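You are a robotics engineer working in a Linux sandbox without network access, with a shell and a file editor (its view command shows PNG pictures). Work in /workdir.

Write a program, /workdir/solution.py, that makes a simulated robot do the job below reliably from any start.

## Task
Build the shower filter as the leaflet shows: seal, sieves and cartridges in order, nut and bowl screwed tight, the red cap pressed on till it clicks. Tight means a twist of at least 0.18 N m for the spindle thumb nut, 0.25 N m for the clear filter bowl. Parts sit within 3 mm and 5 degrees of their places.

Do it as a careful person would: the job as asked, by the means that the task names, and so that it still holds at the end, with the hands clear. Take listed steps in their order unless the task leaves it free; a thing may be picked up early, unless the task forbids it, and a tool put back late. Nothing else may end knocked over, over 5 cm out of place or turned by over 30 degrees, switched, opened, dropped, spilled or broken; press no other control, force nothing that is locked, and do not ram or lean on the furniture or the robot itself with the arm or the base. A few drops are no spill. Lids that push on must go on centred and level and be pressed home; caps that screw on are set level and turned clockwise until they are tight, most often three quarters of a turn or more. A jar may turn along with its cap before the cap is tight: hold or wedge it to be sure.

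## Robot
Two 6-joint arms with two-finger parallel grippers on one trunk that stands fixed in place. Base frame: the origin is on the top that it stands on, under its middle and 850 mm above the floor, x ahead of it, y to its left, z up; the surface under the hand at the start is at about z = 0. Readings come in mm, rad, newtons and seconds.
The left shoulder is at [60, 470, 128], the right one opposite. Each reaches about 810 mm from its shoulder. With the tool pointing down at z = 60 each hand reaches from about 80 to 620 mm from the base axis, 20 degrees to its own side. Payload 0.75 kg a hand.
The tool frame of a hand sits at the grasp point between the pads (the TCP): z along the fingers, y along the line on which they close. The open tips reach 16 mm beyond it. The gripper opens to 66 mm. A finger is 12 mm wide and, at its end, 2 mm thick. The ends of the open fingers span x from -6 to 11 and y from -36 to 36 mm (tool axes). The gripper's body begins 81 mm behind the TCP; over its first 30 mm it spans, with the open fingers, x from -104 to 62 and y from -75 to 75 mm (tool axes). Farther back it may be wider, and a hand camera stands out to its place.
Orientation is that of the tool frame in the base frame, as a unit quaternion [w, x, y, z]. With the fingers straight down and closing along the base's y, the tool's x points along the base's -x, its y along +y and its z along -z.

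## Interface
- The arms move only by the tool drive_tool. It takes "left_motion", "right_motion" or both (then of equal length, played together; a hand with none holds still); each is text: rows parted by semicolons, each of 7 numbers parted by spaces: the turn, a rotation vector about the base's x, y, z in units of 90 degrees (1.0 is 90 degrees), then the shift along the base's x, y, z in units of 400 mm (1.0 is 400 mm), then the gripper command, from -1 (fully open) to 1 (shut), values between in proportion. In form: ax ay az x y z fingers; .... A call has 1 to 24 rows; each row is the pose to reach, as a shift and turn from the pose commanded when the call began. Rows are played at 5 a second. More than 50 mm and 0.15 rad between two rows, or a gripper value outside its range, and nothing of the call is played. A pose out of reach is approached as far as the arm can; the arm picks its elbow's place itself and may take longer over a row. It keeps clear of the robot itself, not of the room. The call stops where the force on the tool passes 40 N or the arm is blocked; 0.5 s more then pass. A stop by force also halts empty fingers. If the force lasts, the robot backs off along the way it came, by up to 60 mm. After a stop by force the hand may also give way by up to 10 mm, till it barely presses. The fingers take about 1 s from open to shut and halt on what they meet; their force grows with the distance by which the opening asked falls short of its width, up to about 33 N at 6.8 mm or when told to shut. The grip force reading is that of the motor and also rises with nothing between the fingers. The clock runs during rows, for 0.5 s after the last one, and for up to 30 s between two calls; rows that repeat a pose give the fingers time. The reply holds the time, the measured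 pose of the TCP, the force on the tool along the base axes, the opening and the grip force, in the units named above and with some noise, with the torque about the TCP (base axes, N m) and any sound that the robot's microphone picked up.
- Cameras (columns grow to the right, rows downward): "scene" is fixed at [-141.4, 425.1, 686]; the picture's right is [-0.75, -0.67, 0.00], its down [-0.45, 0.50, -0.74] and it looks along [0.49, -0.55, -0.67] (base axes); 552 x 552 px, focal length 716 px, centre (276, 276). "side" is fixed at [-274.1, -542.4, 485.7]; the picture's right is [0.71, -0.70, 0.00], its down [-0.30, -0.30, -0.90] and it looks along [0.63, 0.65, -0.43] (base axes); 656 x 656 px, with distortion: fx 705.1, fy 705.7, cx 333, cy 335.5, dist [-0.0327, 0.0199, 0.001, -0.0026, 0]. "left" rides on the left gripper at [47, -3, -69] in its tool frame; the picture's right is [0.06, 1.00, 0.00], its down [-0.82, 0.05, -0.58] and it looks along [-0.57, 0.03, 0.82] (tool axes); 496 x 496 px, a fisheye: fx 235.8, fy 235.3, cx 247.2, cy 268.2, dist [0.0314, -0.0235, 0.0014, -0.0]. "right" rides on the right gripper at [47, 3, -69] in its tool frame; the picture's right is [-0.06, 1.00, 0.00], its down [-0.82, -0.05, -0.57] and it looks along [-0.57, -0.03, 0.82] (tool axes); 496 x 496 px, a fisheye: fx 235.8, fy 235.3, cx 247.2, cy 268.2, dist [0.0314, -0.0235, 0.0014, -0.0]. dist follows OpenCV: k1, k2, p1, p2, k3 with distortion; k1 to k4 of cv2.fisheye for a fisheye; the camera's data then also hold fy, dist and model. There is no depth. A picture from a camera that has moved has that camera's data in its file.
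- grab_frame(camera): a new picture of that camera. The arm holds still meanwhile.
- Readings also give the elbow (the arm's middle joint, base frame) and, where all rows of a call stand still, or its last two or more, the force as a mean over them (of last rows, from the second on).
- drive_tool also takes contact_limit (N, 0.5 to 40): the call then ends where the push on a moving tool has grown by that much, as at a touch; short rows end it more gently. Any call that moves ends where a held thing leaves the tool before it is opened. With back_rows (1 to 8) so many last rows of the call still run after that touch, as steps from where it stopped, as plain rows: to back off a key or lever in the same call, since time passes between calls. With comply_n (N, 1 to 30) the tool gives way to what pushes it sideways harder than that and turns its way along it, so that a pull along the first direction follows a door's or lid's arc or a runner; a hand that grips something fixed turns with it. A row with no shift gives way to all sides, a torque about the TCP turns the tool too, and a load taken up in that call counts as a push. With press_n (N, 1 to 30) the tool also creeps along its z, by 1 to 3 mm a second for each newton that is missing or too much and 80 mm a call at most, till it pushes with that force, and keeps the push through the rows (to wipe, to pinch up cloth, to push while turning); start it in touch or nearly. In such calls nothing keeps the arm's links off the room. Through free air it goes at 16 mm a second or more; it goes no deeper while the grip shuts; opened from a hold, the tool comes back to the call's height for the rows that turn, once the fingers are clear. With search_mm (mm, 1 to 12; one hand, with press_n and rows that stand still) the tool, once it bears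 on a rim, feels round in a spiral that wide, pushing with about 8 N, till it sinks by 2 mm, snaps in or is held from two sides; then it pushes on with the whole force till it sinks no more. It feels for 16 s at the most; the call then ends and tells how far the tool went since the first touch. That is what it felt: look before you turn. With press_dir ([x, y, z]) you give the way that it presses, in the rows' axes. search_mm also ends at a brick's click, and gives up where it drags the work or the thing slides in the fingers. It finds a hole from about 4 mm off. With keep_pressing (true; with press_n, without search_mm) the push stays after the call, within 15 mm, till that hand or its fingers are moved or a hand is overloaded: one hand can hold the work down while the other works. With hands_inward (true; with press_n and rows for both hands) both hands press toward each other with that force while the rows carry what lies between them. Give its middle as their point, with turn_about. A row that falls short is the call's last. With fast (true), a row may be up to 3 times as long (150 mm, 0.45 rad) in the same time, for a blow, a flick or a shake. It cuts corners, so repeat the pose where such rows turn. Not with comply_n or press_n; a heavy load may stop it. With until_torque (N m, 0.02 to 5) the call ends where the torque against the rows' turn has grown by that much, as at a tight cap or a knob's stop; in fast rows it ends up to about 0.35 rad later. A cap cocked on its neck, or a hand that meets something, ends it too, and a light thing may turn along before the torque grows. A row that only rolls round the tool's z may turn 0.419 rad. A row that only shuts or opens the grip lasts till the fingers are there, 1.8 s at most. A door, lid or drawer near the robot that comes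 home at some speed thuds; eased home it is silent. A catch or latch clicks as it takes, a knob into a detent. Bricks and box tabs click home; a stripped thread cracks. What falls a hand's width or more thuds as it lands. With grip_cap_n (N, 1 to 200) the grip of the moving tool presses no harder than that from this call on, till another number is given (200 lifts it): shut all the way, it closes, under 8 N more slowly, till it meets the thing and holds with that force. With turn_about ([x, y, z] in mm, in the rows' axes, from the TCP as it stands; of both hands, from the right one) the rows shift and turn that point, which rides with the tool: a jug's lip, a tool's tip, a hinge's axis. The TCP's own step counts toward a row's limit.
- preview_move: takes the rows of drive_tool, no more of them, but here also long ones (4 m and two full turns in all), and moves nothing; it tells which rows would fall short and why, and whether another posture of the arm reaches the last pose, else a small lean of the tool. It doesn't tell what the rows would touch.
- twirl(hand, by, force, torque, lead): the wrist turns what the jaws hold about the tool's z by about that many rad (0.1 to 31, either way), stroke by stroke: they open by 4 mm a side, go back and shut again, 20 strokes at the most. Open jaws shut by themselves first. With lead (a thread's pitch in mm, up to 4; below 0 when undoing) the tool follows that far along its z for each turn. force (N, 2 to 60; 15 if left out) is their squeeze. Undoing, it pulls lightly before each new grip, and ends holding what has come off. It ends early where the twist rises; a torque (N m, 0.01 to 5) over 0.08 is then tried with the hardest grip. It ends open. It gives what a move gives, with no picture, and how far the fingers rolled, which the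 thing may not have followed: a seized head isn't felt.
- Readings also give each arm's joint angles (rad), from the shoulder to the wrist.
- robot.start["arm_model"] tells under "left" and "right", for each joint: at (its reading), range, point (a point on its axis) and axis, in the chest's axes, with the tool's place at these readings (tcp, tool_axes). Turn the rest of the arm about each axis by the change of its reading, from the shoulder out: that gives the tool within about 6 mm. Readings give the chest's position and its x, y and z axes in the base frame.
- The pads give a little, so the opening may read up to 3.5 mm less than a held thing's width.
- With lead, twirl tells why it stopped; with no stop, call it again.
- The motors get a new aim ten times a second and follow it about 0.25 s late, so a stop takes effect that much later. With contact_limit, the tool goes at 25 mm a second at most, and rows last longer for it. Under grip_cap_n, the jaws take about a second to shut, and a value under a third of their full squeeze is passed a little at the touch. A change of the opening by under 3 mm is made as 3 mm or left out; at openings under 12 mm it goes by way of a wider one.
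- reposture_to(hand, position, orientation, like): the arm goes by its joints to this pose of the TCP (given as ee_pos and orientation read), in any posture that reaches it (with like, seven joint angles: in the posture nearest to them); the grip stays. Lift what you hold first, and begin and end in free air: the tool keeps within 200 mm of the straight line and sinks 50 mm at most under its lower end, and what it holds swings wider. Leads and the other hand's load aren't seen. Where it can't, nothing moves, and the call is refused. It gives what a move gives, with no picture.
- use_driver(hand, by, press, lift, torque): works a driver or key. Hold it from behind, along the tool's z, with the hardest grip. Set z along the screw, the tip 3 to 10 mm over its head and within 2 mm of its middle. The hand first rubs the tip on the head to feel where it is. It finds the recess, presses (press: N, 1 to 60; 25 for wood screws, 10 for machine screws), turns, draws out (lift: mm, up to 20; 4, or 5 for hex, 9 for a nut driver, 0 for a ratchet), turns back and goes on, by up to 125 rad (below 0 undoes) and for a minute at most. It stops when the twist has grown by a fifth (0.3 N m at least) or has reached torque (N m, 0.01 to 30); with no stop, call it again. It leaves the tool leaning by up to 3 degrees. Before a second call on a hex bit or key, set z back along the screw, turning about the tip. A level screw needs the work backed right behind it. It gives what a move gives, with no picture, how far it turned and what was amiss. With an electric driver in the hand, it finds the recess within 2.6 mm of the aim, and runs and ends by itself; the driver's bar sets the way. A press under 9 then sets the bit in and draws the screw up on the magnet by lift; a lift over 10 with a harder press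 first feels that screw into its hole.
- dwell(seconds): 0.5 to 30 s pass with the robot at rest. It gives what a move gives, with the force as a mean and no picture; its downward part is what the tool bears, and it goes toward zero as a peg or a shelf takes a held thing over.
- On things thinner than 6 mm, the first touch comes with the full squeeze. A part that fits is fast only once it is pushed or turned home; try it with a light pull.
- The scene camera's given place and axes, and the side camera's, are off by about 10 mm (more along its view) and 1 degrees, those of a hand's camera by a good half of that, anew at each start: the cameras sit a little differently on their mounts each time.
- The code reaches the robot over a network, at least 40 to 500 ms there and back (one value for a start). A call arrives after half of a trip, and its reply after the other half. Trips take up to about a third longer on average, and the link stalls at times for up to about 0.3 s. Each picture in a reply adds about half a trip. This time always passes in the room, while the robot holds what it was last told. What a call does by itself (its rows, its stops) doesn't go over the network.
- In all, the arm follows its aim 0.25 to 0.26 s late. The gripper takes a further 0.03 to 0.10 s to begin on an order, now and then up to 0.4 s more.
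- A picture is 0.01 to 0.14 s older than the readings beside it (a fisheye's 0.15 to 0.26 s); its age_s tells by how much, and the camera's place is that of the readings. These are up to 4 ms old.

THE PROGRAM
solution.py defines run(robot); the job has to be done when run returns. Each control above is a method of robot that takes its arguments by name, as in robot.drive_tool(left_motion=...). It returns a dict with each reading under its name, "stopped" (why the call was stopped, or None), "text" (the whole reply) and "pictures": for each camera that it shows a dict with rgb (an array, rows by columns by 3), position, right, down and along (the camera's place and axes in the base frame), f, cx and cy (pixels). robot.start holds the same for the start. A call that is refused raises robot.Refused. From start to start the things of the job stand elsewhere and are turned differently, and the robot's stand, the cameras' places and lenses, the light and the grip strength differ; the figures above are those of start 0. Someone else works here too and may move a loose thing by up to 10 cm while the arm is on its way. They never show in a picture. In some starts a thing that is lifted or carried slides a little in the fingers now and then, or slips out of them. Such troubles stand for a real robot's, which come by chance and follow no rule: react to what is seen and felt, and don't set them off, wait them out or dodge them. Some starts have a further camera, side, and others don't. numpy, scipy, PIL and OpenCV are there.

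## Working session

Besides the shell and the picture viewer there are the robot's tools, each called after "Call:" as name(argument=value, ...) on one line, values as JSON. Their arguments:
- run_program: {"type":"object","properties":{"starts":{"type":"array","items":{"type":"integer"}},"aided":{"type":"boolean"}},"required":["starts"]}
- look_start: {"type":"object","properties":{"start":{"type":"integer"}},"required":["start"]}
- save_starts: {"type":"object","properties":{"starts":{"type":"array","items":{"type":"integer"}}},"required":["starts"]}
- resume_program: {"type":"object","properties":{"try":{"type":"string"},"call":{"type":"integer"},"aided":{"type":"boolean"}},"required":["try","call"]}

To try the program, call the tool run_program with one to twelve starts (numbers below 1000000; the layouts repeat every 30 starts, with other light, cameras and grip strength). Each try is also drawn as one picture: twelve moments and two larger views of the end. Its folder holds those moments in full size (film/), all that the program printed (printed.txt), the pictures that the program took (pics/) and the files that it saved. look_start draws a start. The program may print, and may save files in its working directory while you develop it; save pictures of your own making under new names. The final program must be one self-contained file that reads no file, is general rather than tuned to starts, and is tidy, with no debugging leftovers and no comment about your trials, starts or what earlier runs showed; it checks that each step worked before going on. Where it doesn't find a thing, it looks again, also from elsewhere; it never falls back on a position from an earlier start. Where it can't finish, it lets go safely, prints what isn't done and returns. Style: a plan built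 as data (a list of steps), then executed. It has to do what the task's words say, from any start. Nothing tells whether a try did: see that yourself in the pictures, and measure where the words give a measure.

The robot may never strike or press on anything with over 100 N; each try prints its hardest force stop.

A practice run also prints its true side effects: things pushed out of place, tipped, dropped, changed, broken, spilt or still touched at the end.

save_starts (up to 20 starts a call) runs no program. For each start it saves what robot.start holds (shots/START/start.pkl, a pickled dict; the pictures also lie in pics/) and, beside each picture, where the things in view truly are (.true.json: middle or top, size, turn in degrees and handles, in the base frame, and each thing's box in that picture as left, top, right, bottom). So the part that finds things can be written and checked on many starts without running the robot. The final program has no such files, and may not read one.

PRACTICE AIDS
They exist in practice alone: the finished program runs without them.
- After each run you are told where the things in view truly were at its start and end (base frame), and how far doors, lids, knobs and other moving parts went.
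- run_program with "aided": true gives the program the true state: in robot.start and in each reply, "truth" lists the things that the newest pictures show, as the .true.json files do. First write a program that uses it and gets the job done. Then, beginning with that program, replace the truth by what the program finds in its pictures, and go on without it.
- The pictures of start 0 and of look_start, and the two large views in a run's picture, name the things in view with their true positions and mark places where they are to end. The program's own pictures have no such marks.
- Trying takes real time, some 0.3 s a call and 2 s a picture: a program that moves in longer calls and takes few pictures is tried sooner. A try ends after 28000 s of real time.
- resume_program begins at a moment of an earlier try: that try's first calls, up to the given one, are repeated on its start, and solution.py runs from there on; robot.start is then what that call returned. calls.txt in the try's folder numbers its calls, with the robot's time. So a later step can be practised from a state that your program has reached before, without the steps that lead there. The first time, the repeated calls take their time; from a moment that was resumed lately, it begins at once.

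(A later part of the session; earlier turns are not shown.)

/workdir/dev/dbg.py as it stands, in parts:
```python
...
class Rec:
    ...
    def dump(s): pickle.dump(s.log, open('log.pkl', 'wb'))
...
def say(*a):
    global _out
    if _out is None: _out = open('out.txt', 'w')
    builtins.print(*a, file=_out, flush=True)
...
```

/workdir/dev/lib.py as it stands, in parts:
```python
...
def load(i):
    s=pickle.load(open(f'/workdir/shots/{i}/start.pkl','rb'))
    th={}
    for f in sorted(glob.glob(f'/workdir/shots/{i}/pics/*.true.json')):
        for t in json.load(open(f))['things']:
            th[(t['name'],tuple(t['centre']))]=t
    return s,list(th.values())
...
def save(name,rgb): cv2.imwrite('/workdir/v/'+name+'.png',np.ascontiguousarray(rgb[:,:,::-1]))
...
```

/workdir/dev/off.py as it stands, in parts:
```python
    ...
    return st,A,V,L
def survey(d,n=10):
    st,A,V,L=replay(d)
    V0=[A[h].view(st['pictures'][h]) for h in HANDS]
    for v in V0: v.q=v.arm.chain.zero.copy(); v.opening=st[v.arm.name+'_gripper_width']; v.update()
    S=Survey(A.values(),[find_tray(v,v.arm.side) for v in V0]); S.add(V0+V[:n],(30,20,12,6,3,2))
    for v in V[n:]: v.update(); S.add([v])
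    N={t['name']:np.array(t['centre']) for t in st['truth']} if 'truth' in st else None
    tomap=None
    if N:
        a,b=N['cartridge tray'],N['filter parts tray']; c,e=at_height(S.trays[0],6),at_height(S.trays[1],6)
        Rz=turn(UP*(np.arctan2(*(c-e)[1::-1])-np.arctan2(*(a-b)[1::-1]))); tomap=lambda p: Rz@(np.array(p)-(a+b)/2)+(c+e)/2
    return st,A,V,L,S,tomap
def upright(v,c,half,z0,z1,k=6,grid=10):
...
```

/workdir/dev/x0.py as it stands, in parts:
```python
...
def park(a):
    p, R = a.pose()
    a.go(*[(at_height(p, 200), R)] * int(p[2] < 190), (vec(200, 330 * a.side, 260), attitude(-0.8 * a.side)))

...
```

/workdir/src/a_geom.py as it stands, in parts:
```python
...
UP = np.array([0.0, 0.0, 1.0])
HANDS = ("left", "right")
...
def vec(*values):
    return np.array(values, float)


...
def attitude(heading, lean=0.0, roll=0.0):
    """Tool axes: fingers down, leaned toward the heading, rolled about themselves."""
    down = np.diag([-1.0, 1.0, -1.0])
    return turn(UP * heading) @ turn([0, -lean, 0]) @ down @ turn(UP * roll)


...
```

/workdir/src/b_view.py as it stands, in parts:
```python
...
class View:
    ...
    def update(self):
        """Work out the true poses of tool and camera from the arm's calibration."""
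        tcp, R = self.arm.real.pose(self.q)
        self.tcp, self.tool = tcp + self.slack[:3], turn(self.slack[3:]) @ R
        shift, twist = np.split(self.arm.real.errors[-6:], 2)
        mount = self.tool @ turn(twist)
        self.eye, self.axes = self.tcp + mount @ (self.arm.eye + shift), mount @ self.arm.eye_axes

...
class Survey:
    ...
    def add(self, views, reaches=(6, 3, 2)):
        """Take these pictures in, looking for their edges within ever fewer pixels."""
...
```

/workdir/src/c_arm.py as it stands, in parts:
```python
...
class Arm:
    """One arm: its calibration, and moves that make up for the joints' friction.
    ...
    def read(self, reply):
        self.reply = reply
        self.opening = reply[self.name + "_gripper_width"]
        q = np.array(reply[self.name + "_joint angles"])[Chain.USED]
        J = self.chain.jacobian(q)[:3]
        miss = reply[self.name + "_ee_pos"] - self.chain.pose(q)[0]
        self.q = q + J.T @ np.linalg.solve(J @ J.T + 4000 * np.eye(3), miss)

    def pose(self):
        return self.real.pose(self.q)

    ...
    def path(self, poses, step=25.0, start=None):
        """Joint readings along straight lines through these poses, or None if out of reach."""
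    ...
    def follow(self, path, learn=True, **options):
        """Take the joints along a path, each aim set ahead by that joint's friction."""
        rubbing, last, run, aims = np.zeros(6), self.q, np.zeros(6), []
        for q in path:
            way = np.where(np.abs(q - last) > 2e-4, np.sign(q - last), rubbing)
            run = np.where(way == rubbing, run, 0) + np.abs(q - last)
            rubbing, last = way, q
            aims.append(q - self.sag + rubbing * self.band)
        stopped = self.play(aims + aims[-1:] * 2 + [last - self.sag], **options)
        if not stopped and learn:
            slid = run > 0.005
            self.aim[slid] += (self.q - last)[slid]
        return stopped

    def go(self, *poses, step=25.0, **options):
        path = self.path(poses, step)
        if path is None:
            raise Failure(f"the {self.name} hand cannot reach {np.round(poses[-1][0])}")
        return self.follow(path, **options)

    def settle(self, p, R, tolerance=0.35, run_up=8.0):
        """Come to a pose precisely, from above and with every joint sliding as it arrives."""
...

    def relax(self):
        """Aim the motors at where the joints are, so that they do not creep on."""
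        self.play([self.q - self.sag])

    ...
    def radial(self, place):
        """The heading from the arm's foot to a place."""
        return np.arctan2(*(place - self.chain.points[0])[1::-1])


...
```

```bash
cd /workdir; d=runs/014_start5; ls $d/pics/*.png | wc -l; ls $d/pics | tail -4; cat > /tmp/t.py <<'E'
import pickle
L=pickle.load(open('/workdir/runs/014_start5/log.pkl','rb'))
print(len(L))
for i,(n,kw,o) in enumerate(L):
    if n=='grab_frame':
        T=o.get('truth',[]); w=[(t['centre'],t['tilt']) for t in T if 'white' in t['name']]; h=[t['centre'][:2] for t in T if 'head' in t['name']]
        if i>85 and (i<160 or i%3==0): print(i,kw['camera'],len(T),w,h)
E
python3 /tmp/t.py; tail -c 600 $d/printed.txt
```

```text
82
423_right.json
423_right.png
425_left.json
425_left.png
378
89 left 13 [([215.0, 99.0, 15.0], 0)] [[230.0, -46.0]]
94 right 13 [([215.0, 99.0, 15.0], 0)] [[230.0, -46.0]]
98 left 14 [([215.0, 99.0, 15.0], 0)] [[230.0, -46.0]]
108 left 14 [([215.0, 99.0, 15.0], 0)] [[230.0, -46.0]]
113 left 13 [([215.0, 99.0, 15.0], 0)] [[230.0, -46.0]]
115 right 13 [([215.0, 99.0, 15.0], 0)] [[230.0, -46.0]]
122 left 13 [([215.0, 99.0, 15.0], 0)] [[230.0, -46.0]]
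124 right 13 [([215.0, 99.0, 15.0], 0)] [[230.0, -46.0]]
128 left 13 [([215.0, 99.0, 15.0], 0)] [[230.0, -46.0]]
130 right 13 [([215.0, 99.0, 15.0], 0)] [[230.0, -46.0]]
142 left 13 [([215.0, 99.0, 15.0], 0)] [[230.0, -46.0]]
145 left 15 [([243.0, 112.0, 15.0], 0)] [[230.0, -46.0]]
157 left 15 [([223.0, 105.0, 62.0], 51)] [[230.0, -46.0]]
165 left 13 [([247.0, -47.0, 174.0], 50)] [[230.0, -46.0]]
186 right 13 [([245.0, -45.0, 171.0], 62)] [[230.0, -46.0]]
198 left 13 [([363.0, 81.0, 17.0], 90)] [[230.0, -39.0]]
201 left 16 [([363.0, 81.0, 17.0], 90)] [[230.0, -39.0]]
219 right 13 [([363.0, 81.0, 17.0], 90)] [[230.0, -39.0]]
228 right 13 [([363.0, 81.0, 17.0], 90)] [[230.0, -39.0]]
261 left 13 [([363.0, 81.0, 17.0], 90)] [[230.0, -38.0]]
270 right 13 [([363.0, 81.0, 17.0], 90)] [[230.0, -38.0]]
303 left 0 [] []
309 right 0 [] []
315 left 0 [] []
330 right 0 [] []
339 right 0 [] []
375 right 0 [] []
```

View /workdir/runs/014_start5/film.png

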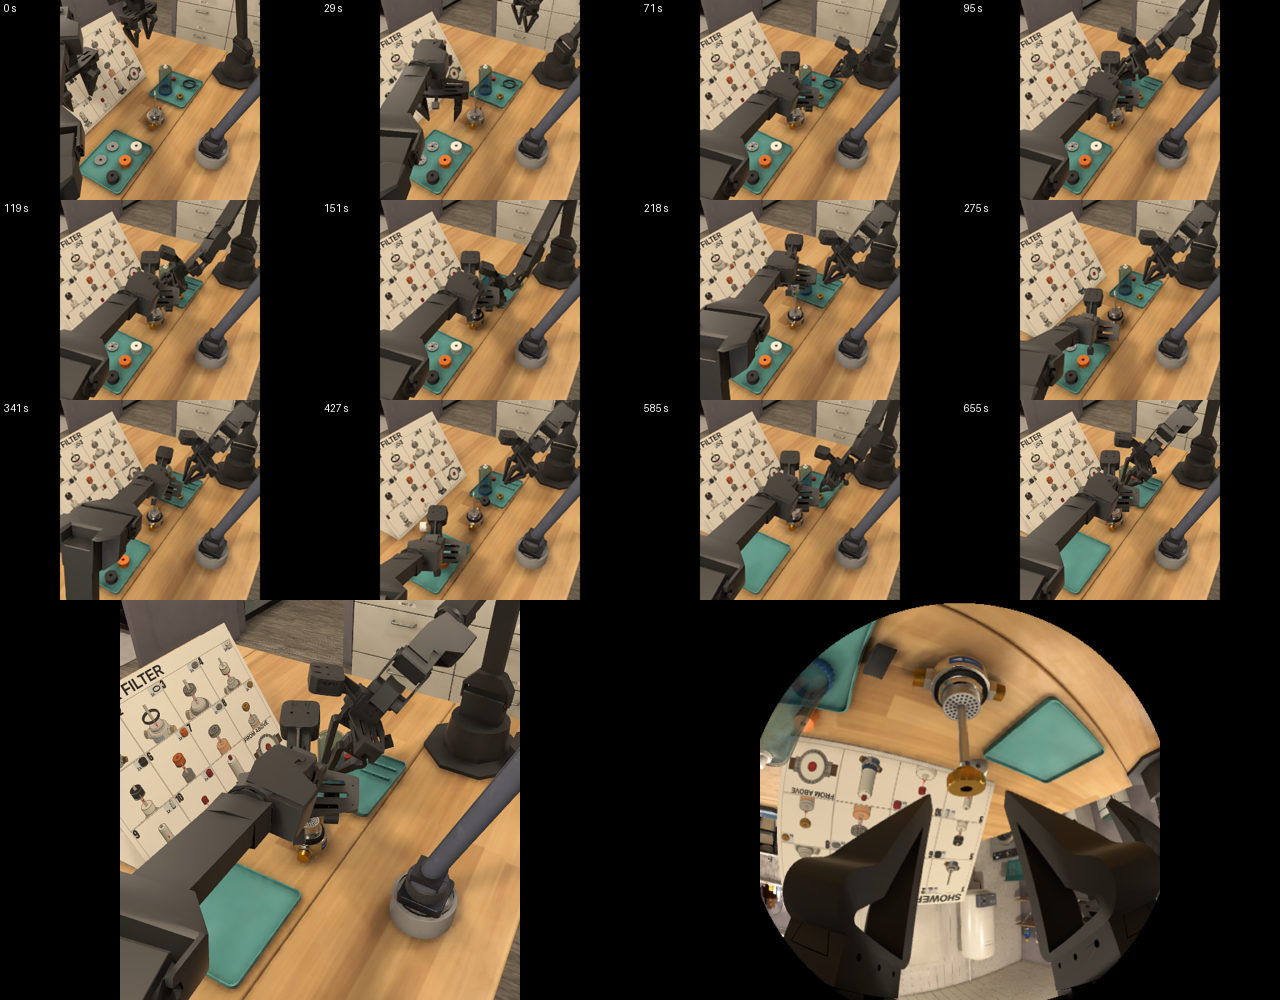

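```bash
cd /workdir && grep -n 'in hand' runs/014_start5/out.txt | sed -n '14,26p' | cut -c1-110; cat > /tmp/t.py <<'E'
import sys,time; sys.path.insert(0,'/workdir/dev')
from off import *
st,A,V,L,S,tomap=survey('runs/014_start5',upto=14)
ims=[]
for c in (128,130,226,228,275,277):
    v=[v for v in V if v.call==c][0]
    t=[t for t in v.truth if 'head' in t['name']] if v.truth else []
    H=tomap(t[0]['centre']) if t else H
    print(c,v.arm.name,H,[(t['name'][:5],t['centre'],t['tilt']) for t in v.truth if t['centre'][2]>140 and 'leaf' not in t['name']],t and t[0]['centre'])
    ims.append(upright(v,H,27,100,185,k=6)[0])
save('m',np.hstack(ims))
E
python3 - <<'E'
s=open('/workdir/dev/off.py').read()
s=s.replace("def survey(d,n=10):","def survey(d,n=10,upto=None):").replace("    for v in V[n:]: v.update(); S.add([v])\n","    for v in V[n:upto]: v.update(); S.add([v])\n    for v in V: v.update()\n").replace("    V0=[A[h].view","    for a in A.values(): a.read(st)\n    V0=[A[h].view")
open('/workdir/dev/off.py','w').write(s)
E
python3 /tmp/t.py
```

```text
99:  in hand [ 8.1  0.1 17.9] change [ 0.1  0.1 -0.1] [ 0.9  0.  -0.6] 0.84
101:  in hand [ 8.4  0.  17.4] change [ 0.3 -0.1 -0.5] [-0.3  0.5  0.2] 0.63
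104:  in hand [ 8.6  0.  17.1] change [ 0.2 -0.  -0.3] [-0.4 -0.   0.3] 0.66
121:  in hand [ 6.9  0.  18.2] change [-1.2  0.  -0.1] [ 1.   0.2 -0.7] 0.87
123:  in hand [ 7.2  0.  17.7] change [ 0.3 -0.  -0.5] [-0.2 -0.1  0.1] 0.76
126:  in hand [ 7.4 -0.  17.5] change [ 0.2 -0.1 -0.2] [-0.2  0.1  0.1] 0.69
129:  in hand [ 7.2  0.1 17.7] change [-0.2  0.1  0.2] [ 0.3 -0.  -0.2] 0.69
142:  in hand [11.8  0.1 16. ] change [ 1.6  0.1 -1.8] [-0.5 -0.4  0.3] 0.67
144:  in hand [12.  -0.  15.3] change [ 0.1 -0.2 -0.7] [ 0.5  0.5 -0.4] 0.63
147:  in hand [11.9 -0.1 15.5] change [-0.  -0.   0.2] [ 0.3  0.2 -0.2] 0.54
159:  in hand [ 9.4  0.2 17.2] change [ 1.2  0.2 -1.7] [-0.9 -0.1  0.6] 0.83
161:  in hand [10.7  0.4 15.6] change [ 1.3  0.2 -1.6] [-0.6 -0.   0.4] 0.48
164:  in hand [10.6  0.3 15.8] change [-0.1 -0.1  0.2] [-0.   0.4  0. ] 0.42
128 left [231.57 -44.69  71.  ] [('sieve', [231.0, -47.0, 150.0], 0)] [230.0, -46.0, 71.0]
130 right [231.57 -44.69  71.  ] [('sieve', [231.0, -47.0, 150.0], 0)] [230.0, -46.0, 71.0]
226 left [231.54 -37.69  71.  ] [('black', [226.0, -43.0, 158.0], 1)] [230.0, -39.0, 71.0]
228 right [231.54 -37.69  71.  ] [('black', [226.0, -43.0, 158.0], 1)] [230.0, -39.0, 71.0]
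275 left [231.54 -36.69  71.  ] [('orang', [227.0, -41.0, 157.0], 1)] [230.0, -38.0, 71.0]
277 right [231.54 -36.69  71.  ] [('orang', [227.0, -42.0, 157.0], 1)] [230.0, -38.0, 71.0]
```

View /workdir/v/m.png

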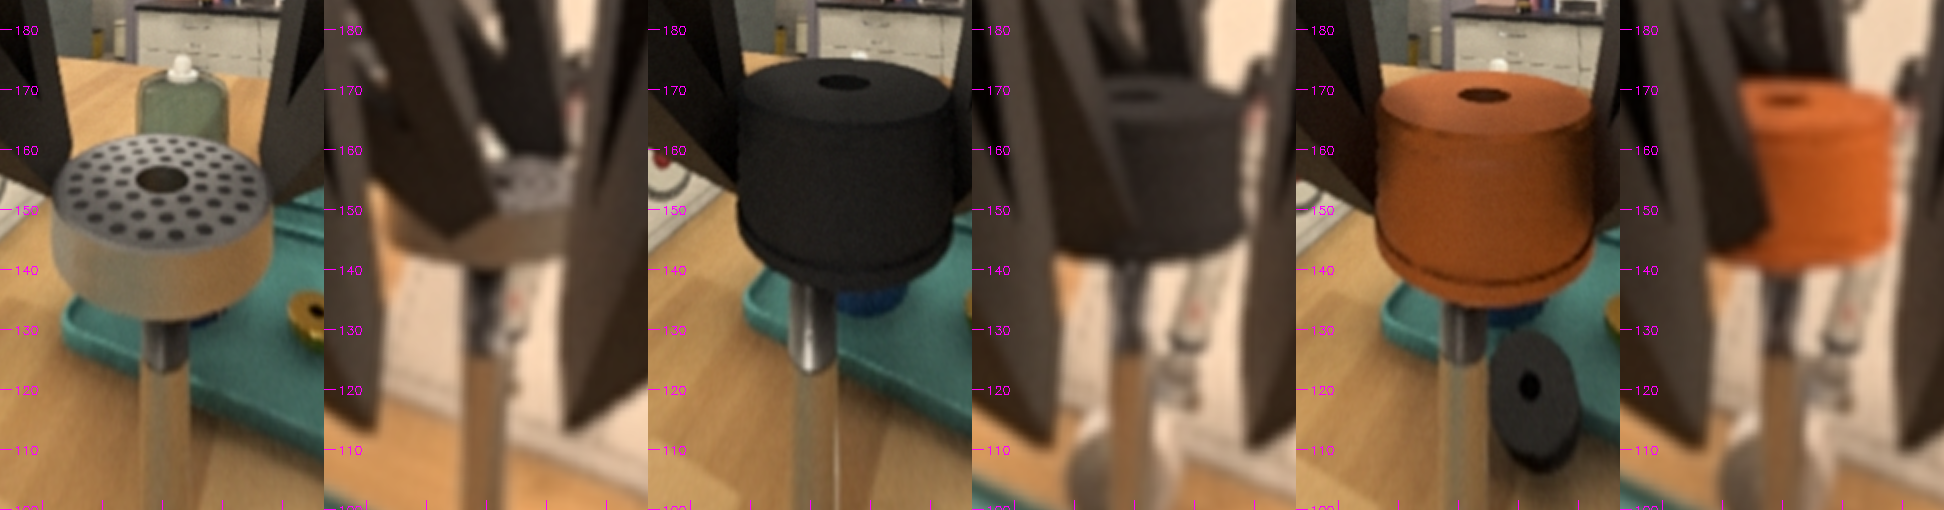

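```bash
cd /workdir && cat > /tmp/t.py <<'E'
import pickle
L=pickle.load(open('/workdir/runs/014_start5/log.pkl','rb'))
k=0;t=0
for i,(n,kw,o) in enumerate(L):
    t=o.get('t',t)
    if n=='grab_frame':
        k+=1
        if 268<i<305: print(i,k,t,kw['camera'],'truth' in o,len(o.get('truth',[])),o['text'][:200])
print([ (t['name'],t['centre']) for t in L[145][2]['truth']])
for i in (362,365,368,370): print(L[i][2]['text'][-330:].replace('\n',' | ')[:200], [k for k in L[i][2] if 'right' not in k and 'left' not in k])
for i,(n,kw,o) in enumerate(L):
    for l in o.get('text','').split('\n'):
        if l and not l.startswith(('left_','right_','t:','chest','left joints','right joints','taken')): print(i,l[:220])
E
python3 /tmp/t.py; ls runs/014_start5/pics | tail -60 | grep -c true
```

```text
270 55 481.4 right True 13 taken
275 56 490.9 left True 13 taken
277 57 492.4 right True 13 taken
287 58 508.5 left True 0 taken
290 59 514.3 left True 0 taken
303 60 541.3 left True 0 taken
[('filter head', [230.0, -46.0, 71.0]), ('seal ring', [230.0, -45.0, 33.0]), ('sieve disc', [230.0, -46.0, 48.0]), ('sieve disc', [287.0, 130.0, 8.0]), ('white floss cartridge', [243.0, 112.0, 15.0]), ('black carbon cartridge', [215.0, 221.0, 15.0]), ('orange bead cartridge', [215.0, 160.0, 15.0]), ('spindle thumb nut', [207.0, -198.0, 11.0]), ('clear filter bowl', [279.0, -206.0, 69.0]), ('red vent cap', [284.0, -291.0, 12.0]), ('cartridge tray', [250.0, 160.0, 6.0]), ('filter parts tray', [245.0, -245.0, 6.0]), ('shower filter leaflet', [500.0, -50.0, 133.0]), ('first wringer parts tray', [6.0, 310.0, -224.0]), ('wringer thumb nut', [-103.0, 195.0, -219.0])]
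h: 24.4 | right_grip_force: 9.1 | right_joint angles: [1.381, 0.115, 0.0, 1.813, -0.62, 0.855, 1.1] | right_elbow: [78.1, -378.1, 419.0] | right joints allow a turn about the tool's z of: [1.92, -4.01 ['stopped', 'text', 't', 'chest position', 'chest axes', 'stops so far', 'truth', 'pictures']
24.4 | right_grip_force: 9.5 | right_joint angles: [1.382, 0.117, 0.0, 1.822, -0.634, 0.843, 1.108] | right_elbow: [78.1, -378.1, 419.0] | right joints allow a turn about the tool's z of: [1.92, -4.18 ['stopped', 'text', 't', 'chest position', 'chest axes', 'stops so far', 'truth', 'pictures']
 24.4 | right_grip_force: 9.7 | right_joint angles: [1.379, 0.115, 0.0, 1.829, -0.63, 0.833, 1.117] | right_elbow: [78.1, -378.1, 419.0] | right joints allow a turn about the tool's z of: [1.92, -4.18 ['stopped', 'text', 't', 'chest position', 'chest axes', 'stops so far', 'truth', 'pictures']
taken ['stopped', 'text', 'taken', 'truth', 'pictures']
153 stops so far: 1, the hardest at 40 N
153 stopped in row 1 (left hand): the force on the tool passed its limit at 40 N (the readings are from after the stop); the commanded pose is now the measured one
154 stops so far: 1, the hardest at 40 N
155 stops so far: 1, the hardest at 40 N
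156 stops so far: 1, the hardest at 40 N
158 stops so far: 1, the hardest at 40 N
159 stops so far: 1, the hardest at 40 N
160 stops so far: 1, the hardest at 40 N
161 stops so far: 1, the hardest at 40 N
162 stops so far: 1, the hardest at 40 N
163 stops so far: 1, the hardest at 40 N
164 stops so far: 1, the hardest at 40 N
166 stops so far: 1, the hardest at 40 N
168 stops so far: 1, the hardest at 40 N
169 stops so far: 1, the hardest at 40 N
171 stops so far: 1, the hardest at 40 N
173 stops so far: 1, the hardest at 40 N
174 stops so far: 1, the hardest at 40 N
175 stops so far: 1, the hardest at 40 N
176 stops so far: 1, the hardest at 40 N
177 stops so far: 1, the hardest at 40 N
178 stops so far: 1, the hardest at 40 N
180 stops so far: 1, the hardest at 40 N
182 stops so far: 1, the hardest at 40 N
183 stops so far: 1, the hardest at 40 N
185 stops so far: 1, the hardest at 40 N
187 stops so far: 1, the hardest at 40 N
188 stops so far: 1, the hardest at 40 N
189 stops so far: 1, the hardest at 40 N
190 stops so far: 1, the hardest at 40 N
191 stops so far: 1, the hardest at 40 N
192 stops so far: 1, the hardest at 40 N
193 stops so far: 2, the hardest at 45 N
193 stopped in row 6 (left hand): the force on the tool passed its limit at 45 N (the readings are from after the stop); the commanded pose is now the measured one
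194 stops so far: 2, the hardest at 45 N
195 stops so far: 2, the hardest at 45 N
196 stops so far: 2, the hardest at 45 N
197 stops so far: 2, the hardest at 45 N
199 stops so far: 2, the hardest at 45 N
200 stops so far: 2, the hardest at 45 N
202 stops so far: 2, the hardest at 45 N
203 stops so far: 2, the hardest at 45 N
204 stops so far: 2, the hardest at 45 N
205 stops so far: 2, the hardest at 45 N
206 stops so far: 2, the hardest at 45 N
207 stops so far: 2, the hardest at 45 N
208 stops so far: 2, the hardest at 45 N
209 stops so far: 2, the hardest at 45 N
210 stops so far: 2, the hardest at 45 N
211 stops so far: 2, the hardest at 45 N
213 stops so far: 2, the hardest at 45 N
214 stops so far: 2, the hardest at 45 N
215 stops so far: 2, the hardest at 45 N
216 stops so far: 2, the hardest at 45 N
218 stops so far: 2, the hardest at 45 N
220 stops so far: 2, the hardest at 45 N
221 stops so far: 2, the hardest at 45 N
222 stops so far: 2, the hardest at 45 N
223 stops so far: 2, the hardest at 45 N
224 stops so far: 2, the hardest at 45 N
225 stops so far: 2, the hardest at 45 N
227 stops so far: 2, the hardest at 45 N
229 stops so far: 2, the hardest at 45 N
230 stops so far: 2, the hardest at 45 N
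231 stops so far: 2, the hardest at 45 N
232 stops so far: 2, the hardest at 45 N
233 stops so far: 2, the hardest at 45 N
234 stops so far: 2, the hardest at 45 N
235 stops so far: 2, the hardest at 45 N
236 stops so far: 2, the hardest at 45 N
237 stops so far: 2, the hardest at 45 N
238 stops so far: 2, the hardest at 45 N
240 stops so far: 2, the hardest at 45 N
241 stops so far: 2, the hardest at 45 N
243 stops so far: 2, the hardest at 45 N
244 stops so far: 2, the hardest at 45 N
245 stops so far: 2, the hardest at 45 N
246 stops so far: 2, the hardest at 45 N
247 stops so far: 2, the hardest at 45 N
248 stops so far: 2, the hardest at 45 N
249 stops so far: 2, the hardest at 45 N
250 stops so far: 2, the hardest at 45 N
251 stops so far: 2, the hardest at 45 N
252 stops so far: 2, the hardest at 45 N
254 stops so far: 2, the hardest at 45 N
255 stops so far: 2, the hardest at 45 N
256 stops so far: 2, the hardest at 45 N
257 stops so far: 2, the hardest at 45 N
258 stops so far: 2, the hardest at 45 N
259 stops so far: 2, the hardest at 45 N
260 stops so far: 2, the hardest at 45 N
262 stops so far: 2, the hardest at 45 N
264 stops so far: 2, the hardest at 45 N
265 stops so far: 2, the hardest at 45 N
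266 stops so far: 2, the hardest at 45 N
267 stops so far: 2, the hardest at 45 N
269 stops so far: 2, the hardest at 45 N
271 stops so far: 2, the hardest at 45 N
272 stops so far: 2, the hardest at 45 N
273 stops so far: 2, the hardest at 45 N
274 stops so far: 2, the hardest at 45 N
276 stops so far: 2, the hardest at 45 N
278 stops so far: 2, the hardest at 45 N
279 stops so far: 2, the hardest at 45 N
280 stops so far: 2, the hardest at 45 N
280 stopped in row 7 (left hand): the held thing left the tool; the commanded pose is now the measured one
281 stops so far: 2, the hardest at 45 N
282 stops so far: 2, the hardest at 45 N
283 stops so far: 2, the hardest at 45 N
284 stops so far: 2, the hardest at 45 N
285 stops so far: 2, the hardest at 45 N
286 stops so far: 2, the hardest at 45 N
288 stops so far: 2, the hardest at 45 N
289 stops so far: 2, the hardest at 45 N
291 stops so far: 2, the hardest at 45 N
292 stops so far: 2, the hardest at 45 N
293 stops so far: 2, the hardest at 45 N
294 stops so far: 2, the hardest at 45 N
295 stops so far: 2, the hardest at 45 N
296 stops so far: 2, the hardest at 45 N
297 stops so far: 2, the hardest at 45 N
298 stops so far: 2, the hardest at 45 N
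299 stops so far: 2, the hardest at 45 N
300 stops so far: 2, the hardest at 45 N
301 stops so far: 2, the hardest at 45 N
302 stops so far: 2, the hardest at 45 N
304 stops so far: 2, the hardest at 45 N
305 stops so far: 2, the hardest at 45 N
306 stops so far: 2, the hardest at 45 N
308 stops so far: 2, the hardest at 45 N
310 stops so far: 2, the hardest at 45 N
311 stops so far: 2, the hardest at 45 N
312 stops so far: 2, the hardest at 45 N
313 stops so far: 2, the hardest at 45 N
314 stops so far: 2, the hardest at 45 N
316 stops so far: 2, the hardest at 45 N
318 stops so far: 2, the hardest at 45 N
319 stops so far: 2, the hardest at 45 N
320 stops so far: 2, the hardest at 45 N
321 stops so far: 2, the hardest at 45 N
322 stops so far: 2, the hardest at 45 N
323 stops so far: 2, the hardest at 45 N
324 stops so far: 2, the hardest at 45 N
325 stops so far: 2, the hardest at 45 N
327 stops so far: 2, the hardest at 45 N
328 stops so far: 2, the hardest at 45 N
329 stops so far: 2, the hardest at 45 N
331 stops so far: 2, the hardest at 45 N
332 stops so far: 2, the hardest at 45 N
333 stops so far: 2, the hardest at 45 N
334 stops so far: 2, the hardest at 45 N
335 stops so far: 2, the hardest at 45 N
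336 stops so far: 2, the hardest at 45 N
337 stops so far: 2, the hardest at 45 N
338 stops so far: 2, the hardest at 45 N
340 stops so far: 2, the hardest at 45 N
341 stops so far: 2, the hardest at 45 N
342 stops so far: 2, the hardest at 45 N
343 stops so far: 2, the hardest at 45 N
345 stops so far: 2, the hardest at 45 N
347 stops so far: 2, the hardest at 45 N
348 stops so far: 2, the hardest at 45 N
349 stops so far: 2, the hardest at 45 N
350 stops so far: 2, the hardest at 45 N
351 stops so far: 2, the hardest at 45 N
352 stops so far: 2, the hardest at 45 N
354 stops so far: 2, the hardest at 45 N
356 stops so far: 2, the hardest at 45 N
357 stops so far: 2, the hardest at 45 N
359 stops so far: 2, the hardest at 45 N
360 stops so far: 2, the hardest at 45 N
362 stops so far: 2, the hardest at 45 N
363 stops so far: 2, the hardest at 45 N
365 stops so far: 2, the hardest at 45 N
366 stops so far: 2, the hardest at 45 N
368 stops so far: 2, the hardest at 45 N
369 stops so far: 2, the hardest at 45 N
371 stops so far: 2, the hardest at 45 N
372 stops so far: 2, the hardest at 45 N
373 stops so far: 2, the hardest at 45 N
374 stops so far: 2, the hardest at 45 N
376 stops so far: 2, the hardest at 45 N
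0
```

```bash
cd /workdir && python3 - <<'E'
c=open('src/c_arm.py').read()
c=c.replace("aims + aims[-1:] * 2 + [last - self.sag], **options)","aims + aims[-1:] * 2, **options)")
c=c.replace('''    def relax(self):''','''    def feel_friction(self):
        """Measure how far the joints trail their aims here, by swaying them a little."""
        q, lags = self.q, []
        sway = vec(0.012, -0.02, -0.02, 0.02, -0.02, 0.02)
        for k, sign in enumerate((1, -1, 1, -1, 1)):
            goal = q + sway * (sign > 0)
            self.follow(np.linspace(self.q, goal, 6)[1:])
            lags.append((goal - self.q) * np.sign(sway) * sign)
        self.band = np.maximum(self.band + np.mean(lags[1:], 0) / 2, 0.001)

    def relax(self):''')
open('src/c_arm.py','w').write(c)
E
cat > dev/e10.py <<'E'
def run(robot):
    robot = Rec(robot)
    try:
        A = {h: Arm(robot, h) for h in HANDS}; rng = np.random.default_rng(0)
        for a in A.values(): park(a)
        for a in A.values():
            P = vec(280, -60, 215); R = attitude(a.radial(P), 0.6 if a.side > 0 else 0)
            a.go((P, R))
            for cal in (0, 1):
                if cal: a.feel_friction(); say(a.name, 'band', a.band * 1000); a.feel_friction(); say(a.name, 'band', a.band * 1000)
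                for relax, step in ((0, 4), (0, 2), (1, 4)):
                    E = []; n0 = len(robot.log); S = []
                    for k in range(5):
                        p = P + rng.uniform(-2, 2, 3); a.settle(p, R, 0.5); S.append(a.pose()[0] - p)
                        if relax: a.relax()
                        a.read(robot.dwell(seconds=0.5)); p0 = a.pose()[0]; a.read(robot.dwell(seconds=2)); p1 = a.pose()[0]
                        a.go((p - UP * 8, R), step=step); E.append(np.r_[p0 - p, p1 - p, a.pose()[0] - p + UP * 8])
                    E = np.array(E); rms = lambda e: np.r_[np.sqrt((e[:, :2] ** 2).sum(1).mean()), np.sqrt((e[:, 2] ** 2).mean())]
                    say(a.name, cal, relax, step, 'tries %.1f' % ((len(robot.log) - n0) / 5 - 3 - relax), 'settle', rms(np.array(S)), 'look', rms(E[:, :3]), 'later', rms(E[:, 3:6]), 'down', rms(E[:, 6:]), 'mean', E[:, 6:].mean(0))
            park(a)
    finally:
        robot.dump()
E
./mk dev/x0.py dev/e10.py
```

```text
(no output)
```

Call:
run_program(starts=[3,5,8], aided=true)

```text
start 3: the program ran to its end; ended at 1215 s after 484 calls; force stops 0; side effects: none; picture: runs/015_start3/film.png
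truly, at the start (base frame, mm): filter head middle [279.0, -63.0, 71.0], turned -94.0 degrees; seal ring middle [266.0, -301.0, 14.0], turned -90.0 degrees; sieve disc middle [337.0, 190.0, 8.0], turned -90.0 degrees; sieve disc middle [337.0, 130.0, 8.0], turned -90.0 degrees; white floss cartridge middle [265.0, 99.0, 15.0], turned -90.0 degrees; black carbon cartridge middle [265.0, 221.0, 15.0], turned -90.0 degrees; orange bead cartridge middle [265.0, 160.0, 15.0], turned -90.0 degrees; spindle thumb nut middle [261.0, -211.0, 11.0], turned -90.0 degrees; clear filter bowl middle [333.0, -216.0, 69.0], turned -90.0 degrees; red vent cap middle [341.0, -301.0, 12.0], turned -90.0 degrees; cartridge tray middle [300.0, 160.0, 6.0], turned -90.0 degrees; shower filter leaflet middle [550.0, -50.0, 133.0], turned -90.0 degrees; filter parts tray middle [301.0, -256.0, 6.0], turned -90.0 degrees
truly, at the end (base frame, mm): filter head middle [279.0, -63.0, 71.0], turned -94.0 degrees; seal ring middle [266.0, -301.0, 14.0], turned -90.0 degrees; sieve disc middle [337.0, 190.0, 8.0], turned -90.0 degrees; sieve disc middle [337.0, 130.0, 8.0], turned -90.0 degrees; white floss cartridge middle [265.0, 99.0, 15.0], turned -90.0 degrees; black carbon cartridge middle [265.0, 221.0, 15.0], turned -90.0 degrees; orange bead cartridge middle [265.0, 160.0, 15.0], turned -90.0 degrees; spindle thumb nut middle [261.0, -211.0, 11.0], turned -90.0 degrees; clear filter bowl middle [333.0, -216.0, 69.0], turned -90.0 degrees; red vent cap middle [341.0, -301.0, 12.0], turned -90.0 degrees; filter parts tray middle [301.0, -256.0, 6.0], turned -90.0 degrees; cartridge tray middle [300.0, 160.0, 6.0], turned -90.0 degrees

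start 5: the program ran to its end; ended at 847 s after 404 calls; force stops 0; side effects: none; picture: runs/015_start5/film.png
truly, at the start (base frame, mm): filter head middle [230.0, -46.0, 71.0], turned -74.0 degrees; seal ring middle [209.0, -288.0, 14.0], turned -92.0 degrees; sieve disc middle [287.0, 190.0, 8.0], turned -90.0 degrees; sieve disc middle [287.0, 130.0, 8.0], turned -90.0 degrees; white floss cartridge middle [215.0, 99.0, 15.0], turned -90.0 degrees; black carbon cartridge middle [215.0, 221.0, 15.0], turned -90.0 degrees; orange bead cartridge middle [215.0, 160.0, 15.0], turned -90.0 degrees; spindle thumb nut middle [207.0, -198.0, 11.0], turned -92.0 degrees; clear filter bowl middle [279.0, -205.0, 69.0], turned -92.0 degrees; red vent cap middle [284.0, -291.0, 12.0], turned -92.0 degrees; shower filter leaflet middle [500.0, -50.0, 133.0], turned -90.0 degrees; cartridge tray middle [250.0, 160.0, 6.0], turned -90.0 degrees; filter parts tray middle [246.0, -244.0, 6.0], turned -92.0 degrees
truly, at the end (base frame, mm): filter head middle [230.0, -46.0, 71.0], turned -74.0 degrees; seal ring middle [209.0, -288.0, 14.0], turned -92.0 degrees; sieve disc middle [287.0, 190.0, 8.0], turned -90.0 degrees; sieve disc middle [287.0, 130.0, 8.0], turned -90.0 degrees; white floss cartridge middle [215.0, 99.0, 15.0], turned -90.0 degrees; black carbon cartridge middle [215.0, 221.0, 15.0], turned -90.0 degrees; orange bead cartridge middle [215.0, 160.0, 15.0], turned -90.0 degrees; spindle thumb nut middle [207.0, -198.0, 11.0], turned -92.0 degrees; clear filter bowl middle [279.0, -205.0, 69.0], turned -92.0 degrees; red vent cap middle [284.0, -291.0, 12.0], turned -92.0 degrees; filter parts tray middle [246.0, -244.0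, 6.0], turned -92.0 degrees; cartridge tray middle [250.0, 160.0, 6.0], turned -90.0 degrees; shower filter leaflet middle [500.0, -50.0, 133.0], turned -90.0 degrees

start 8: the program ran to its end; ended at 938 s after 437 calls; force stops 0; side effects: none; picture: runs/015_start8/film.png
truly, at the start (base frame, mm): filter head middle [318.0, -90.0, 71.0], turned -91.0 degrees; seal ring middle [265.0, -305.0, 14.0], turned -90.0 degrees; sieve disc middle [337.0, 190.0, 8.0], turned -90.0 degrees; sieve disc middle [337.0, 130.0, 8.0], turned -90.0 degrees; white floss cartridge middle [265.0, 99.0, 15.0], turned -90.0 degrees; black carbon cartridge middle [265.0, 221.0, 15.0], turned -90.0 degrees; orange bead cartridge middle [265.0, 160.0, 15.0], turned -90.0 degrees; spindle thumb nut middle [260.0, -215.0, 11.0], turned -90.0 degrees; clear filter bowl middle [332.0, -220.0, 69.0], turned -90.0 degrees; red vent cap middle [340.0, -305.0, 12.0], turned -90.0 degrees; cartridge tray middle [300.0, 160.0, 6.0], turned -90.0 degrees; shower filter leaflet middle [550.0, -50.0, 133.0], turned -90.0 degrees; filter parts tray middle [300.0, -260.0, 6.0], turned -90.0 degrees
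truly, at the end (base frame, mm): filter head middle [318.0, -90.0, 71.0], turned -91.0 degrees; seal ring middle [265.0, -305.0, 14.0], turned -90.0 degrees; sieve disc middle [337.0, 190.0, 8.0], turned -90.0 degrees; sieve disc middle [337.0, 130.0, 8.0], turned -90.0 degrees; white floss cartridge middle [265.0, 99.0, 15.0], turned -90.0 degrees; black carbon cartridge middle [265.0, 221.0, 15.0], turned -90.0 degrees; orange bead cartridge middle [265.0, 160.0, 15.0], turned -90.0 degrees; spindle thumb nut middle [260.0, -215.0, 11.0], turned -90.0 degrees; clear filter bowl middle [332.0, -220.0, 69.0], turned -90.0 degrees; red vent cap middle [340.0, -305.0, 12.0], turned -90.0 degrees; filter parts tray middle [300.0, -260.0, 6.0], turned -90.0 degrees; cartridge tray middle [300.0, 160.0, 6.0], turned -90.0 degrees
```

```bash
cd /workdir && for d in $(ls -d runs/*/ | tail -3); do echo $d; cat $d/out.txt; done
```

```text
runs/015_start3/
left 0 0 4 tries 4.8 settle [0.8 1.3] look [0.7 1.5] later [0.8 2.4] down [1.2 2.3] mean [0.5 0.  1.3]
left 0 0 2 tries 5.0 settle [1.2 2.1] look [1.3 2.3] later [1.3 2.8] down [1.2 1.2] mean [ 0.1  0.5 -1.1]
left 0 1 4 tries 5.0 settle [0.9 1.6] look [0.8 2.7] later [0.6 3.2] down [0.9 1.7] mean [0.3 0.4 0.3]
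left band [ 3.4 19.9  3.8  1.   3.5  4.8]
left band [ 3.4 23.4  1.   1.   6.9  2.4]
left 1 0 4 tries 2.6 settle [0.6 0.8] look [0.7 0.5] later [0.9 1.5] down [1.2 2.6] mean [0.1 0.1 1.1]
left 1 0 2 tries 4.4 settle [1.5 0.8] look [1.6 0.9] later [1.7 1.7] down [1.  3.8] mean [-0.2  0.2  2.9]
left 1 1 4 tries 4.6 settle [1.2 1.6] look [1.6 2. ] later [1.6 2.1] down [1.7 4.2] mean [-0.5  0.1  1.5]
right 0 0 4 tries 4.4 settle [0.6 2.6] look [0.6 2.5] later [0.6 2.4] down [1. 1.] mean [-0.2  0.1 -0.3]
right 0 0 2 tries 4.4 settle [1.  1.3] look [1.1 1.4] later [1.2 1.6] down [1.  1.3] mean [-0.7 -0.6 -0.7]
right 0 1 4 tries 5.0 settle [1.1 1.3] look [1.1 1. ] later [1.1 1. ] down [1.1 1.8] mean [-0.7 -0.1  0.1]
right band [ 1.8 19.9  1.   4.3  7.1  2.9]
right band [ 4.  21.5  1.   2.9  8.   6.2]
right 1 0 4 tries 4.6 settle [1.3 0.4] look [1.5 0.4] later [1.7 0.5] down [2.2 2.7] mean [ 0.3 -0.4 -1.4]
right 1 0 2 tries 4.0 settle [0.8 0.9] look [0.8 0.9] later [1. 1.] down [0.6 0.9] mean [-0.4  0.2 -0.3]
right 1 1 4 tries 2.8 settle [0.4 0.6] look [1.  1.4] later [1.  1.5] down [0.6 0.6] mean [ 0.2 -0.2  0.2]
runs/015_start5/
left 0 0 4 tries 3.2 settle [0.9 2.1] look [0.9 1.8] later [0.7 1.6] down [0.9 1.6] mean [ 0.3  0.2 -1.2]
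left 0 0 2 tries 2.4 settle [0.6 0.5] look [0.6 0.8] later [0.7 1.5] down [1.1 0.5] mean [-0.5 -0.1 -0.1]
left 0 1 4 tries 3.4 settle [0.5 0.6] look [0.4 0.6] later [0.5 0.8] down [0.5 1.9] mean [ 0.2  0.2 -0.9]
left band [ 2.  19.9  1.   1.1  6.4  2.4]
left band [ 1.2 21.3  1.   2.4  7.8  1. ]
left 1 0 4 tries 2.8 settle [0.6 0.9] look [0.6 0.5] later [0.6 1. ] down [0.9 3.4] mean [-0.3  0.2  1.6]
left 1 0 2 tries 2.6 settle [0.4 0.5] look [0.4 0.9] later [0.5 1.7] down [0.8 2.3] mean [-0.1 -0.1  1.5]
left 1 1 4 tries 1.8 settle [0.3 0.7] look [1.6 1. ] later [1.4 0.6] down [0.4 2.1] mean [-0.1  0.2  1. ]
right 0 0 4 tries 3.6 settle [0.6 0.7] look [0.6 0.7] later [0.8 0.7] down [0.9 2. ] mean [-0.5 -0.3 -0.2]
right 0 0 2 tries 3.2 settle [0.4 1.4] look [0.4 1.4] later [0.6 1.4] down [1.2 0.8] mean [-0.6 -0.2 -0.5]
right 0 1 4 tries 3.0 settle [0.3 0.9] look [0.3 0.9] later [0.4 1. ] down [0.6 1.1] mean [-0.4  0.   0.4]
right band [ 2.2 20.2  1.3  1.7  6.2  3.5]
right band [ 2.  22.   3.   1.7  6.7  1. ]
right 1 0 4 tries 3.2 settle [0.4 0.6] look [0.5 0.7] later [0.8 0.9] down [0.5 2.7] mean [-0.3 -0.  -0.8]
right 1 0 2 tries 2.0 settle [0.3 0.5] look [0.3 0.5] later [0.8 0.7] down [0.5 1.7] mean [ 0.2 -0.2 -0.6]
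right 1 1 4 tries 4.4 settle [0.7 0.6] look [0.9 0.6] later [1.  0.6] down [0.7 2. ] mean [ 0.1 -0.1 -0.5]
runs/015_start8/
left 0 0 4 tries 3.4 settle [0.7 1.7] look [0.7 2. ] later [0.6 2.7] down [0.9 1.2] mean [0.4 0.  0.5]
left 0 0 2 tries 2.0 settle [0.3 1.2] look [0.3 1.2] later [0.4 1.7] down [0.6 1.5] mean [-0.2  0.1 -0.6]
left 0 1 4 tries 4.4 settle [1.1 1.2] look [0.8 1.4] later [0.7 1. ] down [0.7 0.5] mean [ 0.1 -0.3  0.2]
left band [ 1.  20.1  2.3  5.6  3.8  1. ]
left band [ 2.6 19.8  2.3  1.4  4.1  3.5]
left 1 0 4 tries 3.0 settle [0.3 0.8] look [0.3 1. ] later [0.4 1.9] down [0.8 2.5] mean [ 0.3 -0.1  1.5]
left 1 0 2 tries 2.6 settle [0.6 1. ] look [0.7 1.2] later [0.9 1.8] down [1. 1.] mean [ 0.3 -0.1  0.3]
left 1 1 4 tries 4.0 settle [1.1 1. ] look [1.4 1.2] later [1.4 1. ] down [1.3 2.7] mean [0.3 0.4 0.8]
right 0 0 4 tries 4.4 settle [0.8 1.4] look [0.7 1.3] later [0.9 1.2] down [1.3 1.8] mean [-0.2 -0.6  0. ]
right 0 0 2 tries 3.8 settle [0.4 1.4] look [0.5 1.4] later [0.7 1.4] down [1.2 2.4] mean [ 0.2 -0.6 -1.8]
right 0 1 4 tries 4.0 settle [0.6 0.7] look [1.  0.6] later [1.  0.8] down [1.  1.1] mean [ 0.2 -0.6 -0.6]
right band [ 3.1 19.1  1.2  3.2  2.7  3.5]
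right band [ 3.1 17.9  3.4  2.8  1.3  3.3]
right 1 0 4 tries 3.4 settle [0.3 0.3] look [0.5 0.3] later [0.8 0.4] down [0.7 1.2] mean [-0.2 -0.3 -0.5]
right 1 0 2 tries 4.2 settle [0.5 0.7] look [0.5 0.7] later [0.7 0.7] down [0.9 0.7] mean [ 0.2 -0.5 -0.5]
right 1 1 4 tries 3.0 settle [0.4 0.2] look [0.7 1.2] later [0.7 1.1] down [0.7 1. ] mean [-0.  -0.5 -0.4]
```

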